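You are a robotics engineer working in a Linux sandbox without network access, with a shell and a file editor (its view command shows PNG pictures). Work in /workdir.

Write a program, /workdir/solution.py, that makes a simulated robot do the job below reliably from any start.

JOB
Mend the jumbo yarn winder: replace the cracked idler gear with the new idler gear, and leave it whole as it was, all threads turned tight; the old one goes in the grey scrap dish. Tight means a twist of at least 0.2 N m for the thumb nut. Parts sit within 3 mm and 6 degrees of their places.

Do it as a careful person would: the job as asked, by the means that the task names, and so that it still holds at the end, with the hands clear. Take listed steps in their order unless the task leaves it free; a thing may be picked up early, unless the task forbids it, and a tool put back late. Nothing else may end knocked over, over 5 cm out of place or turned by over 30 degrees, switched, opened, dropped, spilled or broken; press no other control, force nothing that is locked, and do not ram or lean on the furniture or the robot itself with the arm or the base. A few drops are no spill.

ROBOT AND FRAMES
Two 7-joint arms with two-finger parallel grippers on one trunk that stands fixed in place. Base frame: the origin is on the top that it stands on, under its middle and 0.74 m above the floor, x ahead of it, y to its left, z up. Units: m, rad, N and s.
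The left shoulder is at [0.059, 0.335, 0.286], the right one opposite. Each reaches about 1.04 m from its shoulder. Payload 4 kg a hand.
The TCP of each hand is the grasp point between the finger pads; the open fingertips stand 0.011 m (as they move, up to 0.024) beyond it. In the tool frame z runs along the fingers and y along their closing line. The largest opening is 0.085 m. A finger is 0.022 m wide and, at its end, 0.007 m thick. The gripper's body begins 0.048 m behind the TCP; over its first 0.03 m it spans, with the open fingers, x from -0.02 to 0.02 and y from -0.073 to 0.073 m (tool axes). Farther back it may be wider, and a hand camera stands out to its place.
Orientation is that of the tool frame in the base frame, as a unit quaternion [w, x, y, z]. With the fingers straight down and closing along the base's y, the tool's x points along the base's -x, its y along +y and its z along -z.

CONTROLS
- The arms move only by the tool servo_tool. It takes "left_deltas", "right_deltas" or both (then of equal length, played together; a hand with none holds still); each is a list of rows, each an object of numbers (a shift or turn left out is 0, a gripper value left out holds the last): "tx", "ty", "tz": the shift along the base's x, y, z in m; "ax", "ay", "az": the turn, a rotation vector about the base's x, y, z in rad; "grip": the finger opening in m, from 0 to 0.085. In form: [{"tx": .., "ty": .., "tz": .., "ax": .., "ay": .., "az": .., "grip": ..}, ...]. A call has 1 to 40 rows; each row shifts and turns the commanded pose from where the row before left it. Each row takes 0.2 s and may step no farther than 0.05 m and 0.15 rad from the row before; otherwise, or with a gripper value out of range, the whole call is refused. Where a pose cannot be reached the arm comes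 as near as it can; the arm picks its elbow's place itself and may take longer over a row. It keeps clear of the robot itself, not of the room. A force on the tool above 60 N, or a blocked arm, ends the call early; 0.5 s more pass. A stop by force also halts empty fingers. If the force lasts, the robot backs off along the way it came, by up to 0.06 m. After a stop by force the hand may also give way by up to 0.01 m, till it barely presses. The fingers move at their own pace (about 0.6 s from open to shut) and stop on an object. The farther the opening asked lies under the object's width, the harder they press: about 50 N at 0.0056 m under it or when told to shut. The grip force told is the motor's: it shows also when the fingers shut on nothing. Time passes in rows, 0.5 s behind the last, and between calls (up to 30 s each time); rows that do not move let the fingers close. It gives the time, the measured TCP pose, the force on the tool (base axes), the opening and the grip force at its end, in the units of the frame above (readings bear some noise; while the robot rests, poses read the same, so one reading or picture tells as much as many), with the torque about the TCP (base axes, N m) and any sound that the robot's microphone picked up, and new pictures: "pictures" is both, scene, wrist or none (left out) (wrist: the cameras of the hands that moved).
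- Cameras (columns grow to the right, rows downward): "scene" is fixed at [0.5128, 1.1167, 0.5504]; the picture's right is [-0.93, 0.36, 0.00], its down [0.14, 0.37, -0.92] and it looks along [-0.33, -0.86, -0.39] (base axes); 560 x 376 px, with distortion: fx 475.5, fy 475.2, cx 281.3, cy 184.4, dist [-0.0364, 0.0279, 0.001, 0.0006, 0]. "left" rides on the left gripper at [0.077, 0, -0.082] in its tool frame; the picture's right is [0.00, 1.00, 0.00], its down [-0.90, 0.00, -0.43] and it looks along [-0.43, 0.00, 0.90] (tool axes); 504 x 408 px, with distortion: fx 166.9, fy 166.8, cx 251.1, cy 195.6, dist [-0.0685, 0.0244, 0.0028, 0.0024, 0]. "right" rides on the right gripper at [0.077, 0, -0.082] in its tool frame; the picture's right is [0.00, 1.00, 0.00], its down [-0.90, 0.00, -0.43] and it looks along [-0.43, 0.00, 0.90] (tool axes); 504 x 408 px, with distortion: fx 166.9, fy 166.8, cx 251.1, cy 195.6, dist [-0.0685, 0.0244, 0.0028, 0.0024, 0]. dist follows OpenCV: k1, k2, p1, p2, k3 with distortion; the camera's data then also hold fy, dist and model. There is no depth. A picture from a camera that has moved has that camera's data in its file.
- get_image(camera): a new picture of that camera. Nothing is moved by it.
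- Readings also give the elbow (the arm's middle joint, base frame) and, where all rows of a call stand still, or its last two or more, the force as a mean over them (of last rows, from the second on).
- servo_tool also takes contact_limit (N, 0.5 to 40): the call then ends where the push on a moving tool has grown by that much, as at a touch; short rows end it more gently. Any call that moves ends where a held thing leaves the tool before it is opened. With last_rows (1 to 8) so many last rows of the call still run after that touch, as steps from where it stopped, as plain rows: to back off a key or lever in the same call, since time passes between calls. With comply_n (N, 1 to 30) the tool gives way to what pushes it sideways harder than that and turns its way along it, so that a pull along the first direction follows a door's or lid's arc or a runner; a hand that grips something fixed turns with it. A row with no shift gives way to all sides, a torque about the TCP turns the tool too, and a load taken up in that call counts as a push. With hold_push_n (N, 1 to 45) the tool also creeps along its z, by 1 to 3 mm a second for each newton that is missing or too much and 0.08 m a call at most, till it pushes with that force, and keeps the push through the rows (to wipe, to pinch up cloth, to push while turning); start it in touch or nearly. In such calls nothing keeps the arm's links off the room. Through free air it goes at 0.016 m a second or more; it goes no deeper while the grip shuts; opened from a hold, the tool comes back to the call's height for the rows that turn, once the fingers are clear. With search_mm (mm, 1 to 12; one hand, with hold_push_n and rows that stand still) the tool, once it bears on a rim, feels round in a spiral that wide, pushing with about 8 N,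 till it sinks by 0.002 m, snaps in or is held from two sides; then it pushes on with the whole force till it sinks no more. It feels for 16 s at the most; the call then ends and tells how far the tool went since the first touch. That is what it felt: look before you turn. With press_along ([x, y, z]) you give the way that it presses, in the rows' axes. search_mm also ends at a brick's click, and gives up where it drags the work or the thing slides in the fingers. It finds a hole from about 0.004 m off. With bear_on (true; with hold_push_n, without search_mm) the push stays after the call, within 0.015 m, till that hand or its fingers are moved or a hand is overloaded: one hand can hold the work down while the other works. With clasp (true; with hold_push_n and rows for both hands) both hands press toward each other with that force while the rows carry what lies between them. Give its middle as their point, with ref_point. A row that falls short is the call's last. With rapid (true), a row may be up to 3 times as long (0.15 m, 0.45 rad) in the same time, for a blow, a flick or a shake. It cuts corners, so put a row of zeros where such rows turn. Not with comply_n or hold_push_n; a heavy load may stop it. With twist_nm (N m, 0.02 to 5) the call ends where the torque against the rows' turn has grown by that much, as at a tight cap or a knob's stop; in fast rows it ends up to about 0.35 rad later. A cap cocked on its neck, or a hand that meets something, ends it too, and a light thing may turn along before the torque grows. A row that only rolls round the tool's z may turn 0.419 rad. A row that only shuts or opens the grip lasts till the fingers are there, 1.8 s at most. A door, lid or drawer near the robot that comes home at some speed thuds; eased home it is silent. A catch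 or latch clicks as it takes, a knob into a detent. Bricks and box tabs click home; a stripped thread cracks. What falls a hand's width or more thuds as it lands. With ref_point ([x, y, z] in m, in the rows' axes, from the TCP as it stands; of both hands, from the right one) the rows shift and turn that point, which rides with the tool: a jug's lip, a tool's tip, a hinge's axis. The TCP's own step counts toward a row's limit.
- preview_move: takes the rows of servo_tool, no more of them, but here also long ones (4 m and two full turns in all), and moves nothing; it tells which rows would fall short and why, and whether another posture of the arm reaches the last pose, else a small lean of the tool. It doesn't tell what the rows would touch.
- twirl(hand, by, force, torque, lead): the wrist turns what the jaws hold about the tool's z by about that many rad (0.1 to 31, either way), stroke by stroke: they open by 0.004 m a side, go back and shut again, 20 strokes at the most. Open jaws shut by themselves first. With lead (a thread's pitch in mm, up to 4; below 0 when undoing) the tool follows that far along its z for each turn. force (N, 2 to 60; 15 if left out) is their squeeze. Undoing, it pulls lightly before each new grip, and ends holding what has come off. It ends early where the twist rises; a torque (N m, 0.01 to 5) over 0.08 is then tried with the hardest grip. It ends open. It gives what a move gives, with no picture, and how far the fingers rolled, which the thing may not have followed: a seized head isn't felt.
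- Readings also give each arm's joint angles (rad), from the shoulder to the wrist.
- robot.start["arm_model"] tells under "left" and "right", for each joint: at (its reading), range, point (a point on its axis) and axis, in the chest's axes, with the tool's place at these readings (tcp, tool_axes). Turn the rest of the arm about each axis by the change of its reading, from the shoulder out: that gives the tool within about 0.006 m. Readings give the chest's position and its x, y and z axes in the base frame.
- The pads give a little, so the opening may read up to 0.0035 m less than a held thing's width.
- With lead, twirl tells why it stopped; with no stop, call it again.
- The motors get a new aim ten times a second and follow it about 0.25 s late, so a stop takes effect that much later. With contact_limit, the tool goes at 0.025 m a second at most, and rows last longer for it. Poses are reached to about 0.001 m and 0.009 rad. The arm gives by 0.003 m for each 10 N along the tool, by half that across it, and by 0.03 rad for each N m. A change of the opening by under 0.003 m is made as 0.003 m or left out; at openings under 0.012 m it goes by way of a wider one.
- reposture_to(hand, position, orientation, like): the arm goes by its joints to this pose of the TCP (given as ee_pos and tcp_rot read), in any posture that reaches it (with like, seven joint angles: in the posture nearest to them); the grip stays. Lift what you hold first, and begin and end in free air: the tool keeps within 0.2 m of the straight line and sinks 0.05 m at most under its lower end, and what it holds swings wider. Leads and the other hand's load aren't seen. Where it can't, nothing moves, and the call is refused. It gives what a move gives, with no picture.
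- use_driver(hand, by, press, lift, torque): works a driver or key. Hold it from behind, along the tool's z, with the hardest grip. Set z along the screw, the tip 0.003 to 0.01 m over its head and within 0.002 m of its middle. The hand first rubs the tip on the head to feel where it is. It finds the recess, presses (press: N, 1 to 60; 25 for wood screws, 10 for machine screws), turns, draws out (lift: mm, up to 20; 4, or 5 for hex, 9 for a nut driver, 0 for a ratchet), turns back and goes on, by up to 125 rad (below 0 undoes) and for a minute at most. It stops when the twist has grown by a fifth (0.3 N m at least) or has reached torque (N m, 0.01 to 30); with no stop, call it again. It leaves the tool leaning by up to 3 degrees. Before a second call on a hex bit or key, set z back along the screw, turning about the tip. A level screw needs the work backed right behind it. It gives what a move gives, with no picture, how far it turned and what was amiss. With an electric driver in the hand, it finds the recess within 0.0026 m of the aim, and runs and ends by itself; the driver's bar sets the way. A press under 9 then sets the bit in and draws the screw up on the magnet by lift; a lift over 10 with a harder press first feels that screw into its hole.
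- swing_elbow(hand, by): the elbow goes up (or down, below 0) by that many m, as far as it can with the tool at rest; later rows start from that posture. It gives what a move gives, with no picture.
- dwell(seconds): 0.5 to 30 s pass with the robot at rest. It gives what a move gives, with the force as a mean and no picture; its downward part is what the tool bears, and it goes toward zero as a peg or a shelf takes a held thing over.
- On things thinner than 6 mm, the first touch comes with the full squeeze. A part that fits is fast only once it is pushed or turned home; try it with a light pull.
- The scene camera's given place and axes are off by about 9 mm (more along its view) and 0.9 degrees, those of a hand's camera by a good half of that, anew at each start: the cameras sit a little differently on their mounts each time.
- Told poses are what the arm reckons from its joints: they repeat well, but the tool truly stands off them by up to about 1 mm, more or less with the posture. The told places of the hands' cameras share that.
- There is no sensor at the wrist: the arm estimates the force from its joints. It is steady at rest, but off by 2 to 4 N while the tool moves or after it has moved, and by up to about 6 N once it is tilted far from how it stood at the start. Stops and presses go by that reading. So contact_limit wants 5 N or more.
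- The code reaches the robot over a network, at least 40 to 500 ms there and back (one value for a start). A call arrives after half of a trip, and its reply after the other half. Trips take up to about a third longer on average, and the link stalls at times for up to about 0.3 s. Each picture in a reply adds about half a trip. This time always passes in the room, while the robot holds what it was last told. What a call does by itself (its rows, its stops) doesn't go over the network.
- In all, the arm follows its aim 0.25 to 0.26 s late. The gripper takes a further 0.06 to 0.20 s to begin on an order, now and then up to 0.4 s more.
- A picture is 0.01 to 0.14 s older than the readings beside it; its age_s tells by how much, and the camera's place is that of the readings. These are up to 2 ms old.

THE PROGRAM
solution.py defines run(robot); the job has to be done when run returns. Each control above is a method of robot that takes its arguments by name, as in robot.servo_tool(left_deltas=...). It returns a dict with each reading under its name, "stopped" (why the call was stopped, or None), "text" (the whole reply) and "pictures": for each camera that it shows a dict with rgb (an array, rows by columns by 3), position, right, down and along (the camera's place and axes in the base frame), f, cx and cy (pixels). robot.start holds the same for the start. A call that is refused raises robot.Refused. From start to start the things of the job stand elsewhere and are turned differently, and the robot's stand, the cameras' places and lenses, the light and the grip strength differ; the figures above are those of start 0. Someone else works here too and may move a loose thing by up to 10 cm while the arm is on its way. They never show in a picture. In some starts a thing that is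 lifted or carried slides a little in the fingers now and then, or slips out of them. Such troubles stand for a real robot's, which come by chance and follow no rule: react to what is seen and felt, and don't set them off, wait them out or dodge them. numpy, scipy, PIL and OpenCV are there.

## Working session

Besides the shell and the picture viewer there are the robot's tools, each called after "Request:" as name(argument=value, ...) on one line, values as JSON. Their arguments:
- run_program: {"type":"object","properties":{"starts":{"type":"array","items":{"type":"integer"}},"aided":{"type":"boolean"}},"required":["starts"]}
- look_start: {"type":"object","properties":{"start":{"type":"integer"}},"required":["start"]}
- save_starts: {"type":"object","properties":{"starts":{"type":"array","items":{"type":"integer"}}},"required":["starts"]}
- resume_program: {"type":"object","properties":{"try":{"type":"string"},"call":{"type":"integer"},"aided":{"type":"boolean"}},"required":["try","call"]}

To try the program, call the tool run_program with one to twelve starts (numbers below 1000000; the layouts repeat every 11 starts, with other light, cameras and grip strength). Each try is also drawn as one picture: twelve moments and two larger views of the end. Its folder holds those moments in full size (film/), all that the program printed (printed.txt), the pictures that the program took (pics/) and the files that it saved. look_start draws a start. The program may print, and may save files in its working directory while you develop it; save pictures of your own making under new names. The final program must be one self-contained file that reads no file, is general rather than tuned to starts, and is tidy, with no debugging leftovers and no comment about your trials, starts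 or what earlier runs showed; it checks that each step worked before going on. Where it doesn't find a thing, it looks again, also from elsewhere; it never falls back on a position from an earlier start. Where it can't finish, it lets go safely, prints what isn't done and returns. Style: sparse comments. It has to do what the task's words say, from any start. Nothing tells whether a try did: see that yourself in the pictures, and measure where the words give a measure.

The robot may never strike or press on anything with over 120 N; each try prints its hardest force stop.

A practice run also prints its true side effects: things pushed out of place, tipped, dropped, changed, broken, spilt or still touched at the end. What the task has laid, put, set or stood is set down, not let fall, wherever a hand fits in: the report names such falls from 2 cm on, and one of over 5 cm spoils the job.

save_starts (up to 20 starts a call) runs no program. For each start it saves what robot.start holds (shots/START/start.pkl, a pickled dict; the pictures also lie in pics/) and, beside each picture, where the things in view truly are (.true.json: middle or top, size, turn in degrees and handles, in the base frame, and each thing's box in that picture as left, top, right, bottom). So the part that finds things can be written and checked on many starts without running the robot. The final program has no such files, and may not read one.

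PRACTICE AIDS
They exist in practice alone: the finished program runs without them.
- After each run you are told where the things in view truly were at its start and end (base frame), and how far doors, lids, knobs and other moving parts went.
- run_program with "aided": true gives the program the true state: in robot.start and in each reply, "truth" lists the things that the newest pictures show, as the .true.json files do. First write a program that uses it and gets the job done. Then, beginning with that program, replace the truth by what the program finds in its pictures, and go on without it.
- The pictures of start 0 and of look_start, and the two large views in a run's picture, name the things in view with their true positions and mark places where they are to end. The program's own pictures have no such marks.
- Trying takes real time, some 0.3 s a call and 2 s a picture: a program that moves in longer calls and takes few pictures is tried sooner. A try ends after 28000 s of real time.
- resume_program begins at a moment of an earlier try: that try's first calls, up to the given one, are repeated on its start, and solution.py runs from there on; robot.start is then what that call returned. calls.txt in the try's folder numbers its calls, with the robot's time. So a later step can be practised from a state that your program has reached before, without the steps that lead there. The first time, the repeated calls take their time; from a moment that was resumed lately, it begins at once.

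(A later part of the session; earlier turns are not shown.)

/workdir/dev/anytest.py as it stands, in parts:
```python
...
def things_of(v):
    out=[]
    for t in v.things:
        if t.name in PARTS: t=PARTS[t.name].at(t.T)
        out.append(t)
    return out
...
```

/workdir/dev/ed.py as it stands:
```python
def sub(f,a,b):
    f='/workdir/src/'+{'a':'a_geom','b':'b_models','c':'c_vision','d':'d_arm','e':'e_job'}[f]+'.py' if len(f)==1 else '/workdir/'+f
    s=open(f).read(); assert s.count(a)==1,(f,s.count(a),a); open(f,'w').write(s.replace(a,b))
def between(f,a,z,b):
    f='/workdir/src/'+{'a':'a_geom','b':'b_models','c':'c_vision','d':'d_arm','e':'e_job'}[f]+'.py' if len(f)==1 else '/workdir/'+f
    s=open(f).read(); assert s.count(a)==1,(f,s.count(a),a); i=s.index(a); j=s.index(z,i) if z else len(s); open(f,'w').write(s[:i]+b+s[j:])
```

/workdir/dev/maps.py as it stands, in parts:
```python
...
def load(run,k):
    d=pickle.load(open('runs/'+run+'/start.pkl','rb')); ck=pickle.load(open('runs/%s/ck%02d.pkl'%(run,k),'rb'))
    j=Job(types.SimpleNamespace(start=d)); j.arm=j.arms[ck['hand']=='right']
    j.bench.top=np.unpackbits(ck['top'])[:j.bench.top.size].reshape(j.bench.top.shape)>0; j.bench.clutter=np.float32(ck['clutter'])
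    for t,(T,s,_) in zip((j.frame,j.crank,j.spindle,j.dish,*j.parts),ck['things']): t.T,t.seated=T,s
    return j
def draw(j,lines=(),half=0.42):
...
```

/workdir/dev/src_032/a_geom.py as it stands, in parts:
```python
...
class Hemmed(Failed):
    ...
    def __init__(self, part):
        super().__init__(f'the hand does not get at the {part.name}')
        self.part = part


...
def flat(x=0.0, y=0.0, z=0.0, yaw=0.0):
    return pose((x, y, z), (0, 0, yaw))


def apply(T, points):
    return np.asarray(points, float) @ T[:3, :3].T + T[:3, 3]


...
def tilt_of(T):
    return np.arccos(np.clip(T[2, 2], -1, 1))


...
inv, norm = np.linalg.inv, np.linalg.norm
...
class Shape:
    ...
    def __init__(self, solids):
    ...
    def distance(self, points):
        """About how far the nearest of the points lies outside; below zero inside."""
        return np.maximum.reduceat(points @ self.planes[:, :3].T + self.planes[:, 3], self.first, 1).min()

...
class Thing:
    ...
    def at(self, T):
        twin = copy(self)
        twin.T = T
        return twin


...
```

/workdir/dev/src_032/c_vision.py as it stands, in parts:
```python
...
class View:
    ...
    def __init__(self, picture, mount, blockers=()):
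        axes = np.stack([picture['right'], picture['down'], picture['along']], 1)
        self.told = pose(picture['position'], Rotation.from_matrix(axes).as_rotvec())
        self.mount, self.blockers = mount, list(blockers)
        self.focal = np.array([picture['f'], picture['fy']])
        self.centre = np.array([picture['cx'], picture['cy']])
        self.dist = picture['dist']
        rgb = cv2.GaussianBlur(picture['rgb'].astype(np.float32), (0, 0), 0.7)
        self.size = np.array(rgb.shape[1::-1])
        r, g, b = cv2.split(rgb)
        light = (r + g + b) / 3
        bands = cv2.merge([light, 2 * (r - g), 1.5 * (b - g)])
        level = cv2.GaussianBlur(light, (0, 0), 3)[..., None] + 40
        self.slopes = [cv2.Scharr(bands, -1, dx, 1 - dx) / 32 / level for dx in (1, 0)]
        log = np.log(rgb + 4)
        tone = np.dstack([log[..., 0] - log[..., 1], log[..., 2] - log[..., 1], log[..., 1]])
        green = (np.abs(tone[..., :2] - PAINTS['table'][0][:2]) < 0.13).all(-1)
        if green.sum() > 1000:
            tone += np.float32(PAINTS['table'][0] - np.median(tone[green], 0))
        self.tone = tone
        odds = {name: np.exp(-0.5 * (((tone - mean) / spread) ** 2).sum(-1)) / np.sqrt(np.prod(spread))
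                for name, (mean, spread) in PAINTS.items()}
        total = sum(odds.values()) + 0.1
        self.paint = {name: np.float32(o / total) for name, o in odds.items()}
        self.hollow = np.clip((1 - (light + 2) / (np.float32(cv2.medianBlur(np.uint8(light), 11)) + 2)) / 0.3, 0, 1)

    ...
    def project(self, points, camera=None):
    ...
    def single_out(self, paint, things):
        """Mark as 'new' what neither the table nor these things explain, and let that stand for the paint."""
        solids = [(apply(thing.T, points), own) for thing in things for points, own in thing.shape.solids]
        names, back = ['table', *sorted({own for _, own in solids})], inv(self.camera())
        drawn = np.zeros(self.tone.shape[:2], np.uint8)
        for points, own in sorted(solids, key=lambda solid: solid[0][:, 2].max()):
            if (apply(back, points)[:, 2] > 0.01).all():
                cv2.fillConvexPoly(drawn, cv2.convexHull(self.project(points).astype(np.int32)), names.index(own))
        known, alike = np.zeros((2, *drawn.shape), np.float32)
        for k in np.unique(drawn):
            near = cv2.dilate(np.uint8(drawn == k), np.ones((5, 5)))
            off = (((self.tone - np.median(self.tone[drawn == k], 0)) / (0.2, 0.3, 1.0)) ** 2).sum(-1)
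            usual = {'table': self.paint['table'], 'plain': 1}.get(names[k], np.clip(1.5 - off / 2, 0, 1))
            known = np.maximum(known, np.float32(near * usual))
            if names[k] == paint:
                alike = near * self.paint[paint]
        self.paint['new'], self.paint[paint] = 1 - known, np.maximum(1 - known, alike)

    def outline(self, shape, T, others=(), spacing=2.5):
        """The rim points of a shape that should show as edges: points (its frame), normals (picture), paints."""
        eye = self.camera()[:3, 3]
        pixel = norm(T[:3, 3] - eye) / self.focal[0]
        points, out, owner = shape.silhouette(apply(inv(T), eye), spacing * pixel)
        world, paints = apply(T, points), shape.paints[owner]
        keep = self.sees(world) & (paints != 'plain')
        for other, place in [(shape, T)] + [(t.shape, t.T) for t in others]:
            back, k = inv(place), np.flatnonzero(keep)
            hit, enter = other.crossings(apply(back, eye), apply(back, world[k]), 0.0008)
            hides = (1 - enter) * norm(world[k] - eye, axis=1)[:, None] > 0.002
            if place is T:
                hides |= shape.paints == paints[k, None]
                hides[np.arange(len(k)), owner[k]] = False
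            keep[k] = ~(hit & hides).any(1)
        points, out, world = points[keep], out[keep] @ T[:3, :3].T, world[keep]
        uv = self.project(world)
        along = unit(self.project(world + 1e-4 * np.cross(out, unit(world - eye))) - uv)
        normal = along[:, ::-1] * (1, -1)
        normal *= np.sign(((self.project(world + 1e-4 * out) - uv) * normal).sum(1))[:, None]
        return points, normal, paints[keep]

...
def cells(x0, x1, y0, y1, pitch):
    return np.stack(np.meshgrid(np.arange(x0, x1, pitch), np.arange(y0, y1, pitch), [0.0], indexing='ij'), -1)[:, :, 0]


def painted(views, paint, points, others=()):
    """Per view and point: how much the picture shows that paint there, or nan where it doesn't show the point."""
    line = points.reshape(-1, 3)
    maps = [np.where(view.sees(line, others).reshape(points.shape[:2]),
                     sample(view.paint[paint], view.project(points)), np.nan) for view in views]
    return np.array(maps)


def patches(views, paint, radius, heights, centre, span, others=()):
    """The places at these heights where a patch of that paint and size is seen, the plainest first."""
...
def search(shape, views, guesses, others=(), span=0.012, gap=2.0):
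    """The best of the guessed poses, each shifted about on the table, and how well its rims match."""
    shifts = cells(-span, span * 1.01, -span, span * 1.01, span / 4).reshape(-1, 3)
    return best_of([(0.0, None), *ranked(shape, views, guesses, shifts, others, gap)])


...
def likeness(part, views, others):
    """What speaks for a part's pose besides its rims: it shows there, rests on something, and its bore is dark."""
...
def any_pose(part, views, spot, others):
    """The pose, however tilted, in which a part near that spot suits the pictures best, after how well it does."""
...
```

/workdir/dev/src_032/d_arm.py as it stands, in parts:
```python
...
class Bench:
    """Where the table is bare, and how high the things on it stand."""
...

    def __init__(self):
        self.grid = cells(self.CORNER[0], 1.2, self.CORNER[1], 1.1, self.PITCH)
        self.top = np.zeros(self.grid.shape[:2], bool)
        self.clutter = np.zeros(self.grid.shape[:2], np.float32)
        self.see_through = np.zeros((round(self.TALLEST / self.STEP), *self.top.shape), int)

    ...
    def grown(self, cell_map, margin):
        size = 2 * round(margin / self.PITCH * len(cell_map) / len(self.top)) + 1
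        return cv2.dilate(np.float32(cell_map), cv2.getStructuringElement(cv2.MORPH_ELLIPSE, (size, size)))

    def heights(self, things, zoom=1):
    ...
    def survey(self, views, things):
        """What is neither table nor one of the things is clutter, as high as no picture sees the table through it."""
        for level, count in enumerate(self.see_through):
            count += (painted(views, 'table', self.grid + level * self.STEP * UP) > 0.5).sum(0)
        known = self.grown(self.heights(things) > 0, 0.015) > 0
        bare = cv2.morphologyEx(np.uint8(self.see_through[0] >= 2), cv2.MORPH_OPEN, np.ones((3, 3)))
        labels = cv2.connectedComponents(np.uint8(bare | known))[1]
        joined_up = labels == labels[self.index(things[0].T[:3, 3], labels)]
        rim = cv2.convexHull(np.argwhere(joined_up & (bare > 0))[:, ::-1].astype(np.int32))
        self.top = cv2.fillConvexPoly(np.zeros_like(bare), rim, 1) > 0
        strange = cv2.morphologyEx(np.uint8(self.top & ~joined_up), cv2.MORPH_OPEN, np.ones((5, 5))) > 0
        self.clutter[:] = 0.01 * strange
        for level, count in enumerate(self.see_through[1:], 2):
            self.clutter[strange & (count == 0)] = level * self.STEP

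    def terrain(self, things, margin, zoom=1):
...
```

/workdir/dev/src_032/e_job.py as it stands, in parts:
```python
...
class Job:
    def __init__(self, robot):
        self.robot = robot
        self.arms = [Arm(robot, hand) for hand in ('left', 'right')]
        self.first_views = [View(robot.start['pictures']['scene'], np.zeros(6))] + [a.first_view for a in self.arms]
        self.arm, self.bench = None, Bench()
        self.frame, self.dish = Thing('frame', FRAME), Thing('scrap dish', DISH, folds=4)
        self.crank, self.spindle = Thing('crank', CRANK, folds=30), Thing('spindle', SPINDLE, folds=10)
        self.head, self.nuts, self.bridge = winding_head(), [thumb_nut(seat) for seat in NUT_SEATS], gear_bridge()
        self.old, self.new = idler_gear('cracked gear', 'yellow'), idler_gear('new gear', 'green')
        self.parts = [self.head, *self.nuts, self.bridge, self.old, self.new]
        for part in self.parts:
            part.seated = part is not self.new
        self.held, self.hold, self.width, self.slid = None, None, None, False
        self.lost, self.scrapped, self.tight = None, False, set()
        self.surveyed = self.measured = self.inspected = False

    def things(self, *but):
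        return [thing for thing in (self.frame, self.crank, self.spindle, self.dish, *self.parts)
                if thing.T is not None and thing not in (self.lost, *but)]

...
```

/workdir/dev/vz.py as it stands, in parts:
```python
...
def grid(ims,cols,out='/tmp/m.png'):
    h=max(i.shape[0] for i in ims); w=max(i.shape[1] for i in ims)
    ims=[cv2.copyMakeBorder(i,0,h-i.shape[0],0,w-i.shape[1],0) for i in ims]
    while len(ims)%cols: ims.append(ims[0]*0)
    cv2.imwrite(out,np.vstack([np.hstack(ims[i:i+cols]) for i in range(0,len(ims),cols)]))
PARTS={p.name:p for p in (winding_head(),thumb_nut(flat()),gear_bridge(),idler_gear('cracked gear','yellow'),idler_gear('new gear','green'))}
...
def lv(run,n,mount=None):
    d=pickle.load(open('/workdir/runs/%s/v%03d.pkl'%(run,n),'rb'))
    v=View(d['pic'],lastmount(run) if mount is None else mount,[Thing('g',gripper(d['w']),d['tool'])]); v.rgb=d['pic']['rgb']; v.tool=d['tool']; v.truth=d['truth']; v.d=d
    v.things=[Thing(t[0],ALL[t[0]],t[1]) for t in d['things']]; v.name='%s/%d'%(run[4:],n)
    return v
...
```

View /tmp/m.png

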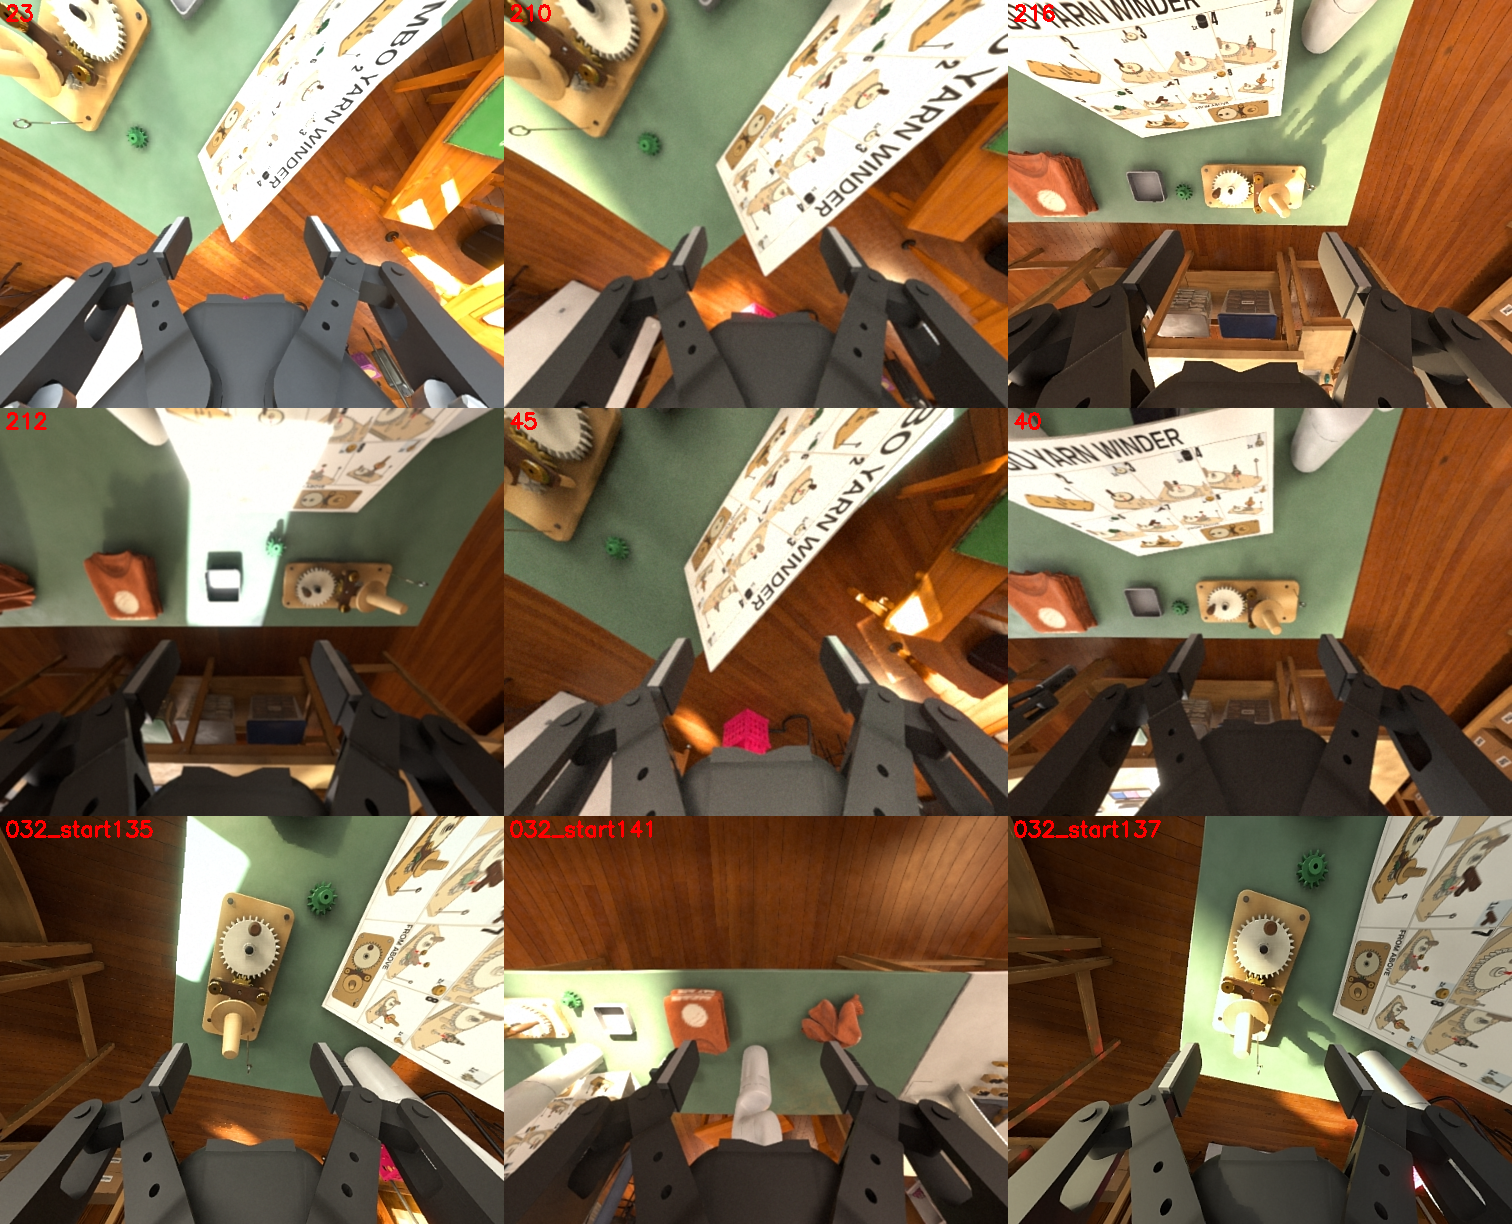

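```bash
cd /workdir && cat > /tmp/e1.py <<'E'
from ed import *
sub('c',"""        self.hollow = np.clip(""","""        self.paint['glare'] = cv2.dilate(cv2.erode(np.float32(g > 240), np.ones((13, 13))), np.ones((19, 19)))
        self.hollow = np.clip(""")
sub('d',"""        self.see_through = np.zeros((round""","""        self.glare = np.zeros(self.top.shape, int)
        self.see_through = np.zeros((round""")
sub('d',"""        known = self.grown(self.heights(things) > 0, 0.015) > 0
""","""        self.glare += (painted(views, 'glare', self.grid) > 0.5).sum(0)
        known = self.grown(self.heights(things) > 0, 0.015) > 0
""")
sub('d',"""        self.clutter[:] = 0.01 * strange
""","""        self.clutter[:] = 0.01 * strange
        strange &= self.grown(cv2.erode(np.uint8(strange & (self.glare < 2)), np.ones((5, 5))), 0.05) > 0
""")
E
dev/py /tmp/e1.py && cat > /tmp/gl.py <<'E'
from maps import *
from anytest import things_of
ims=[]
for run in sys.argv[1:]:
    j=load(run,1); old=draw(j)
    V=[lv(run,n) for n in range(4)]
    j.bench=Bench(); j.bench.survey(V+j.first_views[1:],j.things())
    b=j.bench; c=b.clutter.copy(); new=draw(j); b.clutter=c*(c>0.05); t=draw(j); new[(new!=t).any(-1)]=(0,200,200)
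    v=max(V,key=lambda v:v.paint['glare'].sum()); im=v.rgb[:,:,::-1].copy(); im[v.paint['glare']>0]=im[v.paint['glare']>0]*(0.3,1,1)
    ims+=[im,cv2.resize(new,(408,408))]
grid(ims,4)
E
dev/py /tmp/gl.py 032_start135 032_start141 032_start137 032_start133; ls runs | grep -E 'start(23|4|5|16|40|45)$'
```

```text
003_start5
004_start5
005_start5
006_start5
007_start5
008_start5
009_start5
010_start5
011_start5
012_start5
013_start5
014_start5
017_start5
018_start5
019_start5
020_start5
021_start5
022_start4
023_start4
026_start23
027_start45
```

View /tmp/m.png

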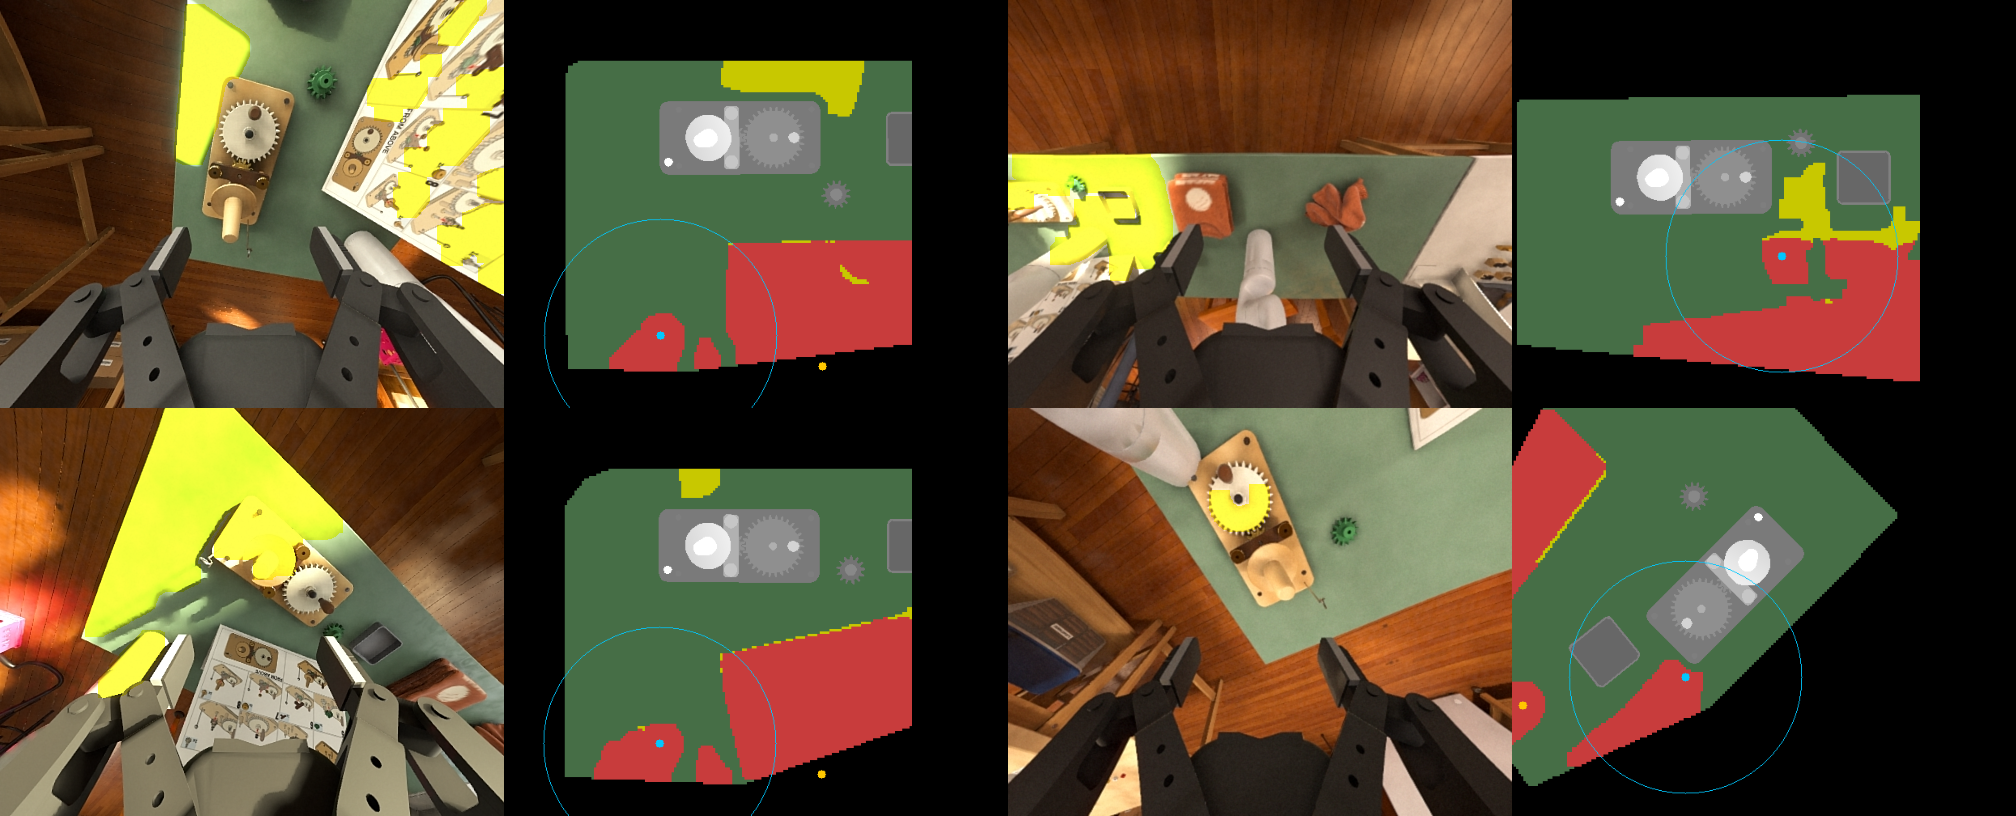

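```bash
cd /workdir && cat > /tmp/e1.py <<'E'
from ed import *
sub('c',"np.ones((13, 13))), np.ones((19, 19)))","np.ones((19, 19))), np.ones((27, 27)))")
sub('d',"""    def __init__(self):
        self.grid = cells(self.CORNER[0], 1.2, self.CORNER[1], 1.1, self.PITCH)
""","""    def __init__(self, columns):
        self.grid = cells(self.CORNER[0], 1.2, self.CORNER[1], 1.1, self.PITCH)
        self.columns = np.any([norm((self.grid - column)[..., :2], axis=-1) < 0.05 for column in columns], 0)
""")
sub('d',"self.glare = np.zeros(self.top.shape, int)","self.glare = np.zeros(self.top.shape)")
sub('d',"self.glare += (painted(views, 'glare', self.grid) > 0.5).sum(0)","self.glare += np.nansum(painted(views, 'glare', self.grid) - 0.55, 0)")
sub('d',"(self.glare < 2)","(self.glare <= 0)")
sub('d',"""            self.clutter[strange & (count == 0)] = level * self.STEP
""","""            self.clutter[strange & (count == 0) | self.columns] = level * self.STEP
""")
sub('d','''as high as no picture sees the table through it."""''','''as high as no picture sees the table through it.

        A patch of glare with no clutter next to it is taken to be flat."""''')
sub('e',"None, Bench()","None, Bench([arm.shoulder for arm in self.arms])")
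E
dev/py /tmp/e1.py && sed -i 's/j.bench=Bench();/j.bench=Bench([a.shoulder for a in j.arms]);/' /tmp/gl.py && dev/py /tmp/gl.py 032_start135 032_start141 026_start23 027_start45 023_start4 021_start5 2>&1 | tail -3 || true
```

```text
    d=pickle.load(open('runs/'+run+'/start.pkl','rb')); ck=pickle.load(open('runs/%s/ck%02d.pkl'%(run,k),'rb'))
                                                                       ~~~~^^^^^^^^^^^^^^^^^^^^^^^^^^^^^^^^^^^
FileNotFoundError: [Errno 2] No such file or directory: 'runs/023_start4/ck01.pkl'
```

```bash
cd /workdir && dev/py /tmp/gl.py 032_start135 032_start141 026_start23 027_start45 && dev/py -c "
import cv2; im=cv2.imread('/tmp/m.png'); cv2.imwrite('/tmp/m.png',cv2.resize(im,None,fx=.65,fy=.65,interpolation=cv2.INTER_AREA))"
```

```text
(no output)
```

View /tmp/m.png

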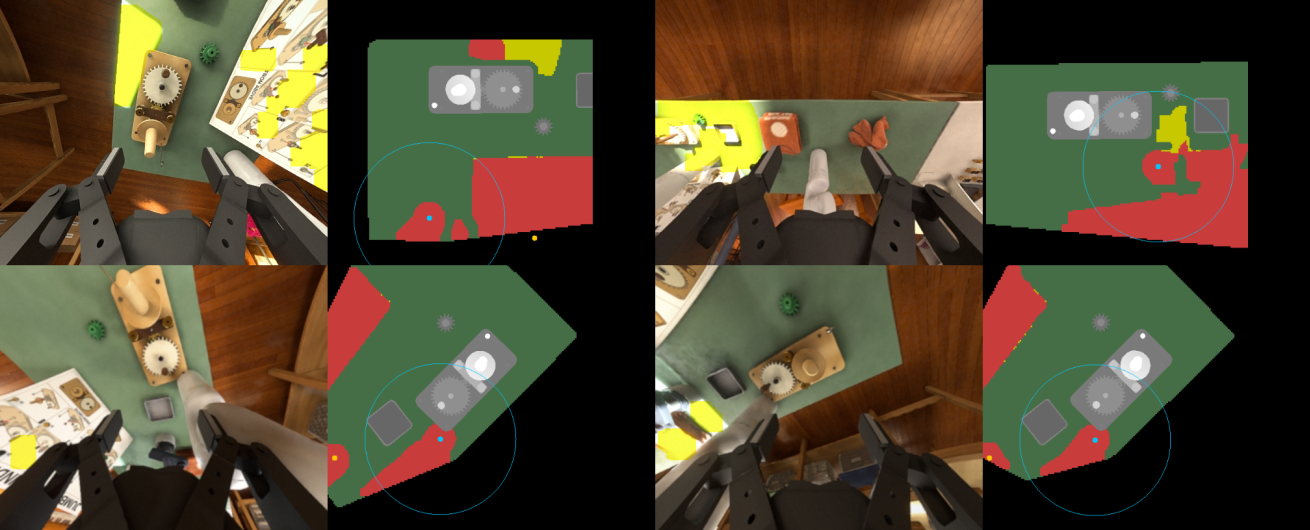

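```bash
cd /workdir && dev/py -c "
from ed import *
sub('d','self.grid) - 0.55, 0)','self.grid) - 0.35, 0)')" && grep -E 'any_pose|> locate|left the' runs/032_start135/log.txt | cut -c1-230 | head -12; cat > /tmp/so.py <<'E'
from anytest import *
run='032_start135'; n0=int(sys.argv[1]); ims=[]
for n in range(n0,n0+4):
    v=lv(run,n); y=v.paint['yellow'].copy(); v.single_out('yellow',things_of(v)); c=v.project(apply(v.things[0].T,(0,0,.03))).astype(int); r=45
    cr=lambda m:cv2.resize(m[c[1]-r:c[1]+r,c[0]-r:c[0]+r],None,fx=3,fy=3,interpolation=cv2.INTER_CUBIC)
    g=lambda m:cv2.cvtColor(np.uint8(m*255),cv2.COLOR_GRAY2BGR)
    ims.append(np.vstack([cr(v.rgb[:,:,::-1]),cr(g(y)),cr(g(v.paint['new']))]))
grid(ims,4)
E
```

```text
 335.4 c153     > locate thumb nut 
 357.0 c166       # any_pose thumb nut [v20,v21,v22,v23] [0.4844 0.3834 0.01  ] 1.22 [0.4839 0.385  0.0081] tilt 0 TRUE d=[-0.3 -0.  -0.4] y178 t0
 357.0 c166       # any_pose thumb nut [v20,v21,v22,v23] [0.2484 0.1834 0.01  ] 0.59 [0.2377 0.1747 0.0028] tilt 180 TRUE d=[-117.5   35.6   -4.8] y109 t0
 357.0 c166       # any_pose thumb nut [v20,v21,v22,v23] [0.5844 0.1994 0.01  ] 0.38 [0.5867 0.1957 0.0038] tilt 180 TRUE d=[ 102.5 -189.3   -3.8] y178 t0
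 357.0 c166       # any_pose thumb nut [v20,v21,v22,v23] [0.5404 0.1074 0.1   ] -0.55 [0.5266 0.0991 0.0955] tilt 55 TRUE d=[172.  -40.1  87.3] y109 t0
 357.0 c166       # any_pose thumb nut [v20,v21,v22,v23] [0.5564 0.0754 0.01  ] 0.29 [0.5565 0.076  0.0193] tilt 180 TRUE d=[201.3 -63.   11.7] y109 t0
 357.0 c166       # any_pose thumb nut [v20,v21,v22,v23] [0.6324 0.3714 0.01  ] 0.39 [0.6426 0.3646 0.0014] tilt 180 TRUE d=[158.4 -20.5  -6.2] y178 t0
 357.0 c166       # any_pose thumb nut [v20,v21,v22,v23] [0.4804 0.3754 0.05  ] 1.22 [0.4838 0.385  0.0081] tilt 0 TRUE d=[-0.4 -0.1 -0.3] y178 t0
 388.2 c177       # any_pose thumb nut [v24,v25,v26,v27] [0.4839 0.385  0.0081] 1.02 [0.4838 0.3852 0.0085] tilt 0 TRUE d=[-0.4  0.2  0.1] y178 t0
 436.8 c202         . servo 15 {'contact_limit': 20} (470.0 187.7 80.3 y-90.3 t0.2) w8.1 g45 F [-1.1, -0.3, 1.7] Tz -0.07 q [0.61, 0.62, 0.42, 1.87, -0.36, 0.73, 1.58] ez0.63 stopped in row 8 (left hand): the held thing left the t
 436.8 c202     > locate cracked gear 
 455.9 c214       # any_pose cracked gear [v34,v35,v36,v37] [0.2339 0.1688 0.01  ] 0.34 [0.2348 0.1719 0.0126] tilt 0 TRUE d=[-233.   -15.1  -17.6] y90 t0
```

```bash
cd /workdir && dev/py /tmp/so.py 34
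```

```text
(no output)
```

View /tmp/m.png

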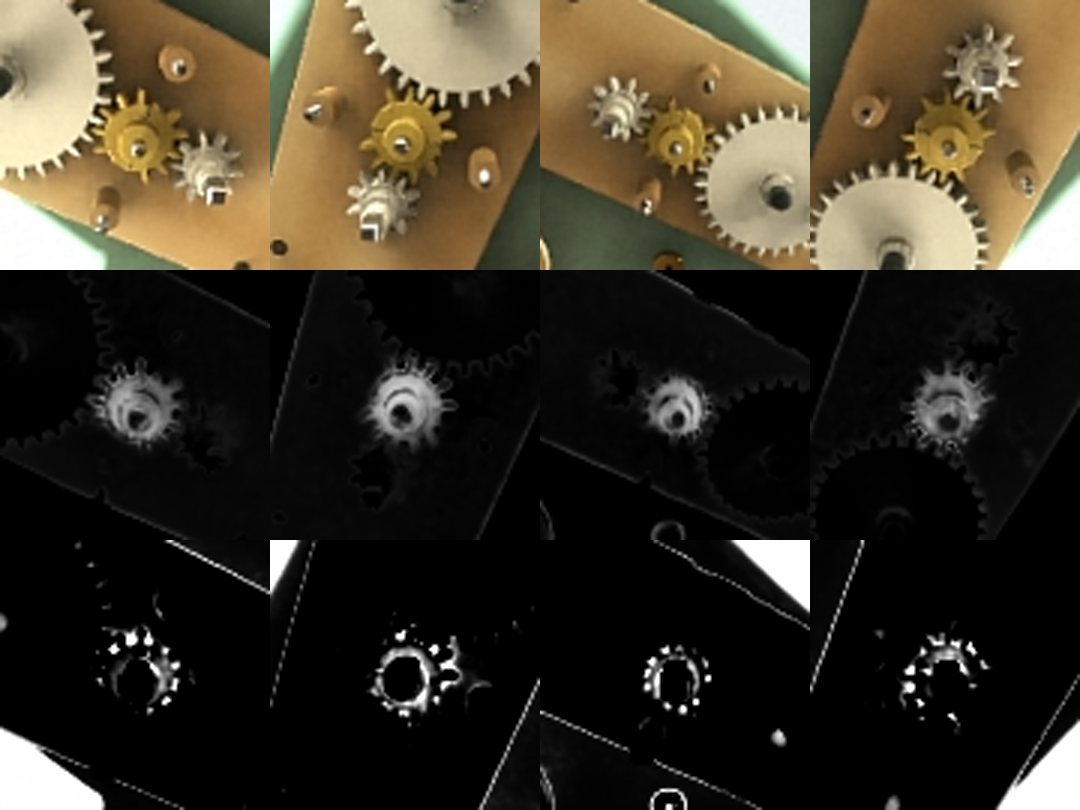

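```bash
cd /workdir && (time dev/py dev/anytest.py runs/028* runs/029* runs/032* > /tmp/any_old.txt) 2>&1 | grep real; cat > /tmp/e1.py <<'E'
from ed import *
between('c',"        known, alike = np.zeros((2, *drawn.shape), np.float32)","    def outline(",'''        known, alike = np.zeros((2, *drawn.shape), np.float32)
        plain = {'table': np.maximum(self.paint['table'], self.blown), 'plain': 1}
        for k in np.unique(drawn):
            near = cv2.dilate(np.uint8(drawn == k), np.ones((5, 5)))
            off = (((self.tone - np.median(self.tone[drawn == k], 0)) / (0.2, 0.3, 1.0)) ** 2).sum(-1)
            known = np.maximum(known, np.float32(near * plain.get(names[k], np.clip(1.5 - off / 2, 0, 1))))
            alike += near * (names[k] == paint)
        own = np.clip(2 * self.paint[paint] - 0.4, 0, 1)
        self.paint['new'], self.paint[paint] = np.maximum(1 - known, own - alike), np.maximum(1 - known, own)

''')
sub('c',"""        self.paint['glare'] = cv2.dilate(cv2.erode(np.float32(g > 240), np.ones((19, 19))), np.ones((27, 27)))
""","""        self.blown = np.float32(g > 240)
        self.paint['glare'] = cv2.dilate(cv2.erode(self.blown, np.ones((19, 19))), np.ones((27, 27)))
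""")
E
dev/py /tmp/e1.py; (time dev/py dev/anytest.py runs/028* runs/029* runs/032* > /tmp/any_new.txt) 2>&1 | grep real; paste <(sed -E 's/ old [0-9.]+ t[0-9]+ *//; s/ [0-9]+s$//' /tmp/any_old.txt) <(sed -E 's/.* new//; s/ true t[0-9-]+ *//; s/ [0-9]+s$//' /tmp/any_new.txt) | sed 's/_start/ /; s/  */ /g'
```

```text
real	2m25.682s
real	2m29.688s
028 104 gear bridge v41 new 1.01 t0 true t0 d1	 1.01 t0 d1
028 105 new gear v37 new 1.11 t137 true t137 d1	 1.11 t137d1
028 105 new gear v48 new 1.05 t90 true t90 d1	 1.05 t90 d1
028 105 new gear v59 new 1.07 t0 true t0 d2	 1.07 t0 d2
028 109 thumb nut v19 new 0.93 t0 true t0 d1	 0.93 t0 d1
029 112 gear bridge v26 new 0.88 t21 true t20 d1	 0.88 t21 d1
029 112 winding head v62 new 1.08 t0 true t0 d2	 1.08 t0 d2
029 113 winding head v12 new 0.96 t100 true t99 d1	 0.96 t100d1
029 113 winding head v23 new 0.94 t101 true t99 d1	 0.94 t101d1
029 113 winding head v35 new 1.09 t0 true t0 d2	 1.08 t0 d2
029 113 new gear v66 new 1.01 t21 true t21 d1	 1.01 t21 d1
029 113 thumb nut v90 new 1.10 t180 true t-1 d393	 1.10 t180d393
029 113 thumb nut v101new 1.11 t0 true t0 d0	 1.11 t0 d0
029 114 gear bridge v26 new 0.66 t25 true t24 d1	 0.94 t25 d1
029 114 gear bridge v30 new 0.66 t25 true t24 d0	 0.94 t25 d1
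029 115 gear bridge v26 new 0.69 t23 true t23 d1	 0.89 t23 d1
029 115 gear bridge v30 new 0.68 t23 true t23 d1	 0.90 t23 d1
029 115 gear bridge v38 new 0.70 t23 true t23 d1	 0.91 t23 d1
029 115 new gear v59 new 1.09 t0 true t0 d2	 1.08 t0 d2
029 115 thumb nut v89 new 1.09 t0 true t0 d1	 1.09 t0 d1
029 116 thumb nut v22 new 0.01 t180 true t-1 d761	 0.01 t180d761
029 116 thumb nut v33 new 0.98 t90 true t-1 d807	 0.98 t90 d807
029 116 thumb nut v44 new 1.10 t0 true t-1 d832	 1.10 t0 d832
029 116 cracked gear v58 new 0.98 t22 true t-1 d517	 0.99 t22 d517
029 116 cracked gear v69 new 1.00 t0 true t-1 d822	 1.00 t0 d822
029 116 new gear v86 new 1.10 t18 true t-1 d565	 1.11 t18 d565
029 116 new gear v97 new 1.14 t0 true t-1 d828	 1.14 t0 d828
029 116 thumb nut v115new 0.04 t180 true t-1 d832	 0.03 t180d832
029 116 thumb nut v127new 1.00 t90 true t-1 d804	 1.00 t90 d804
029 116 thumb nut v138new 1.08 t0 true t-1 d801	 1.08 t0 d801
029 116 thumb nut v150new 1.15 t180 true t-1 d638	 1.12 t180d638
029 116 thumb nut v167new 1.18 t180 true t-1 d585	 1.18 t180d585
029 116 thumb nut v179new 1.17 t180 true t180 d1	 1.17 t180d1
029 116 thumb nut v190new 1.10 t0 true t0 d1	 1.10 t0 d1
029 117 gear bridge v26 new 0.73 t16 true t16 d1	 0.94 t16 d1
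029 117 gear bridge v30 new 0.74 t16 true t16 d1	 0.94 t16 d1
029 117 cracked gear v44 new 0.91 t125 true t123 d1	 0.92 t125d1
029 117 thumb nut v54 new 1.03 t0 true t0 d1	 1.03 t0 d1
029 118 thumb nut v19 new 0.83 t0 true t6 d1	 0.96 t0 d1
029 118 thumb nut v30 new 1.03 t0 true t0 d1	 1.03 t0 d1
029 118 cracked gear v47 new 0.91 t0 true t0 d3	 0.91 t0 d3
029 118 new gear v64 new 0.98 t0 true t0 d2	 0.98 t0 d2
029 119 thumb nut v22 new 0.83 t46 true t45 d1	 0.92 t44 d1
029 119 thumb nut v33 new 1.01 t0 true t0 d1	 1.01 t0 d1
029 119 gear bridge v43 new 0.77 t17 true t16 d1	 0.89 t17 d1
029 119 thumb nut v75 new 0.98 t0 true t0 d1	 0.99 t0 d1
029 120 winding head v24 new 0.91 t100 true t99 d1	 0.91 t100d1
029 120 winding head v48 new 1.03 t0 true t0 d1	 1.03 t0 d1
029 120 winding head v60 new 0.94 t99 true t99 d1	 0.94 t99 d1
029 120 winding head v69 new 0.97 t103 true t101 d1	 0.97 t103d1
029 122 winding head v12 new 0.93 t45 true t44 d1	 0.93 t45 d1
029 122 cracked gear v40 new 0.71 t137 true t136 d2	 0.75 t138d2
032 135 thumb nut v24 new 1.02 t0 true t0 d0	 1.02 t0 d0
032 138 new gear v43 new 1.09 t0 true t0 d2	 1.08 t0 d2
032 139 new gear v37 new 1.02 t0 true t0 d2	 1.02 t0 d2
032 141 thumb nut v67 new 0.99 t18 true t0 d2	 1.00 t0 d2
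```

```bash
cd /workdir && cat > /tmp/t135.py <<'E'
from anytest import *
run='032_start135'; V=[lv(run,n) for n in range(34,38)]; part=PARTS['cracked gear']; others=things_of(V[0])
for v in V: v.single_out('yellow',others)
point=others[0].T[:3,3]
spots=patches(V,'new',part.radius,np.arange(0.01,0.11,0.015),point,0.3); print(point,spots[:6].round(3))
for s in [s for s in spots if norm((s-point)[:2])<.03]+[np.r_[point[:2],.05]]:
    sc,T=any_pose(part,V,s,others); print(s.round(3),round(sc,2),T[:3,3].round(4),np.degrees(tilt_of(T)).round())
E
dev/py /tmp/t135.py; grep -n -A32 '> tighten' runs/032_start130/log.txt | sed -E 's/ q \[.*\] ez....//; s/ +/ /g' | cut -c1-260 | head -34
```

```text
[0.47023819 0.18731724 0.        ] [[ 0.234 -0.113  0.01 ]
 [ 0.461  0.487  0.07 ]
 [ 0.269  0.487  0.07 ]
 [ 0.252  0.132  0.055]
 [ 0.467  0.184  0.01 ]
 [ 0.17   0.143  0.085]]
[0.467 0.184 0.01 ] 0.36 [0.4704 0.1863 0.0226] 0.0
[0.47  0.187 0.05 ] 0.34 [0.4704 0.1863 0.0231] 0.0
790: 712.9 c325 > tighten thumb nut 
791- 712.9 c325 > reach_round thumb nut 0.001 1.25 
792- 712.9 c325 > gets_to (169.0 536.4 118.5 y132.5 t0.0) 0.039 
793- 712.9 c325 > rise 0.36 
794- 715.1 c326 . servo 8 (169.2 535.8 359.8 y-82.1 t0.2) w38.9 g0 F [-3.3, 0.6, 0.6] Tz -0.05 
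795- 721.8 c327 . repos 0 {'position': [0.1692, 0.5358, 0.3598], 'orientation': [-0.00099991651045683, 0.7539370488845174, -0.6569451473701963, 0.0009999165104569198], 'like': [-1.0612955890069145, 0.0, -0.0, 1.836, 0.0, 1.656, 2.4948164812703846]} (169.4 535.
796- 725.2 c328 . servo 14 (169.2 535.7 275.5 y-1.6 t0.3) w38.9 g0 F [-2.1, 1.2, 1.8] Tz 0.36 
797- 728.7 c329 . servo 14 (168.7 536.4 171.5 y92.4 t0.3) w38.9 g0 F [-2.2, 0.5, 1.8] Tz 0.08 
798- 731.0 c330 . servo 8 (169.6 536.1 118.4 y132.4 t0.3) w38.9 g0 F [-2.2, 1.2, 2.7] Tz 0.21 
799- 731.0 c330 < gets_to True 
800- 731.0 c330 > ease (169.0 536.4 88.5 y132.5 t0.0) 
801- 733.2 c331 . servo 8 {'contact_limit': 8} (169.6 535.6 88.6 y132.5 t0.3) w38.9 g0 F [-1.6, 0.2, 0.5] Tz 0.29 
802- 733.2 c331 < ease 0.001018 
803- 751.4 c332 . twirl 0 {'by': 10, 'lead': 1.0, 'torque': 0.3} (169.8 536.6 88.8 y18.8 t0.2) w40.3 g0 F [-2.5, 0.4, 1.9] Tz 0.11 fingers rolled: 2.81 | strokes: 3 | stopped: the twist at the wrist rose to the torque asked for
804- 752.2 c333 . servo 1 (168.8 535.5 87.5 y18.8 t0.2) w40.3 g0 F [-3.0, 0.8, 2.3] Tz 0.06 
805- 753.3 c334 . servo 1 (168.4 535.9 87.7 y18.8 t0.2) w26.6 g44 F [-2.2, 0.8, 2.2] Tz -0.11 
806- 754.1 c335 . servo 1 (168.5 535.9 87.7 y16.2 t0.2) w26.6 g45 F [-1.9, -0.2, 2.1] Tz 0.47 
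807- 755.0 c336 . servo 1 (168.4 535.9 87.7 y12.9 t0.2) w27.4 g44 F [-2.4, 0.4, 2.2] Tz 0.52 
808- 755.9 c337 . servo 1 (168.1 536.1 87.8 y9.1 t0.1) w27.4 g44 F [-2.0, 0.6, 1.5] Tz 0.58 
809- 756.7 c338 . servo 1 (168.1 536.2 87.8 y5.6 t0.2) w27.4 g45 F [-2.8, 1.2, 1.0] Tz 0.36 
810- 757.6 c339 . servo 1 (167.9 536.2 87.8 y2.3 t0.3) w27.4 g45 F [-2.1, 0.2, 0.9] Tz -0.03 
811- 758.4 c340 . servo 1 (168.5 536.3 87.8 y-1.4 t0.1) w26.6 g44 F [-1.6, -0.2, 1.1] Tz 0.28 
812- 759.5 c341 . servo 1 (168.5 536.3 87.8 y-1.5 t0.1) w38.9 g0 F [-1.8, -0.1, 1.3] Tz 0.05 
813- 760.4 c342 . servo 1 (168.4 536.4 87.8 y-5.2 t0.1) w38.9 g0 F [-2.5, -0.6, -0.1] Tz 0.22 
814- 761.3 c343 . servo 1 (168.6 536.3 87.8 y-8.6 t0.1) w38.9 g0 F [-2.7, -0.1, 0.5] Tz 0.24 
815- 762.1 c344 . servo 1 (168.6 536.4 87.8 y-12.1 t0.2) w38.9 g0 F [-3.0, -0.7, 0.1] Tz 0.31 
816- 763.0 c345 . servo 1 (168.8 536.3 87.6 y-15.7 t0.2) w38.9 g0 F [-2.9, -1.3, 0.0] Tz 0.12 
817- 763.9 c346 . servo 1 (168.8 536.3 87.5 y-18.6 t0.2) w38.9 g0 F [-3.5, -0.7, 0.3] Tz 0.24 
818- 764.7 c347 . servo 1 (168.9 536.4 87.5 y-22.4 t0.2) w38.9 g0 F [-4.5, -0.1, 0.3] Tz 0.2 
819- 766.0 c348 . servo 3 (168.7 536.0 117.7 y-22.3 t0.2) w38.9 g0 F [-2.9, -0.5, -1.2] Tz 0.04 
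820- 766.0 c348 > attempt tighten thumb nut 
821- 766.0 c348 # step 12 call 348
822: 766.0 c348 > tighten thumb nut 
823- 766.0 c348 > reach_round thumb nut 0.001 1.25 
```

```bash
cd /workdir && cat > dev/tight.py <<'E'
import sys,re,numpy as np
for d in sys.argv[1:]:
    on=False; out=[]; a=[]
    for l in open(d+'/log.txt'):
        if '> attempt' in l: on='tighten' in l; out+=['|']*on
        m=re.search(r'\. servo 1 .* g(\d+) .* Tz (\S+) ',l)
        if on and m: a.append((int(m[1]),float(m[2])))
        elif on and ' . ' in l:
            if len(a)>=13:
                t=np.array(a)[:,1]; out.append('%.2f(%.2f g%d)'%(t[-12:-7].mean()-t[-5:].mean(),t[-5:].mean(),a[-8][0]))
            a=[]
            if 'twirl' in l: out.append('tw'+re.search(r'rolled: (\S+)',l)[1])
    print(d[5:],*out)
E
dev/py dev/tight.py runs/032*; cat >> /tmp/t135.py <<'E'
p=part.at(T); pts=apply(T,p.cloud); print([(o.name,round(o.shape.distance(apply(inv(o.T),pts)),4)) for o in others[:3]], likeness(p,V,others), np.nanmean(painted(V,'yellow',pts[None],others)))
E
dev/py /tmp/t135.py | tail -1
```

```text
032_start130 | tw2.81 0.12(0.22 g44) | tw2.81 0.37(0.01 g44)
032_start131 | tw6.109 0.36(0.03 g38) | tw2.531 0.23(0.01 g38)
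032_start132 | tw2.566 0.23(0.05 g39) | tw2.566 0.30(0.07 g39)
032_start133 | tw2.583 0.26(0.06 g45) | tw3.072 0.13(-0.04 g44) tw4.398 0.04(-0.08 g45) tw0.017 0.28(-0.01 g44)
032_start134 | tw2.566 0.29(-0.08 g39) | tw2.566 0.26(-0.06 g39)
032_start135
032_start136
032_start137 | tw2.618 0.38(-0.21 g48) | tw2.531 0.30(-0.21 g47)
032_start138 | tw2.81 0.28(0.11 g50) | tw2.566 0.16(0.06 g50)
032_start139 | tw2.618 0.18(0.07 g50) | tw2.531 0.30(-0.01 g50)
032_start140 | tw2.548 0.35(0.04 g45) | tw2.932 0.39(0.00 g45)
032_start141 | tw2.566 0.07(0.13 g49) tw5.411 0.46(0.00 g49) | tw6.458 0.29(-0.05 g48)
[('frame', np.float64(0.001)), ('crank', np.float64(-0.0019)), ('spindle', np.float64(-0.0011))] -0.3121432234149569 0.36793116
```

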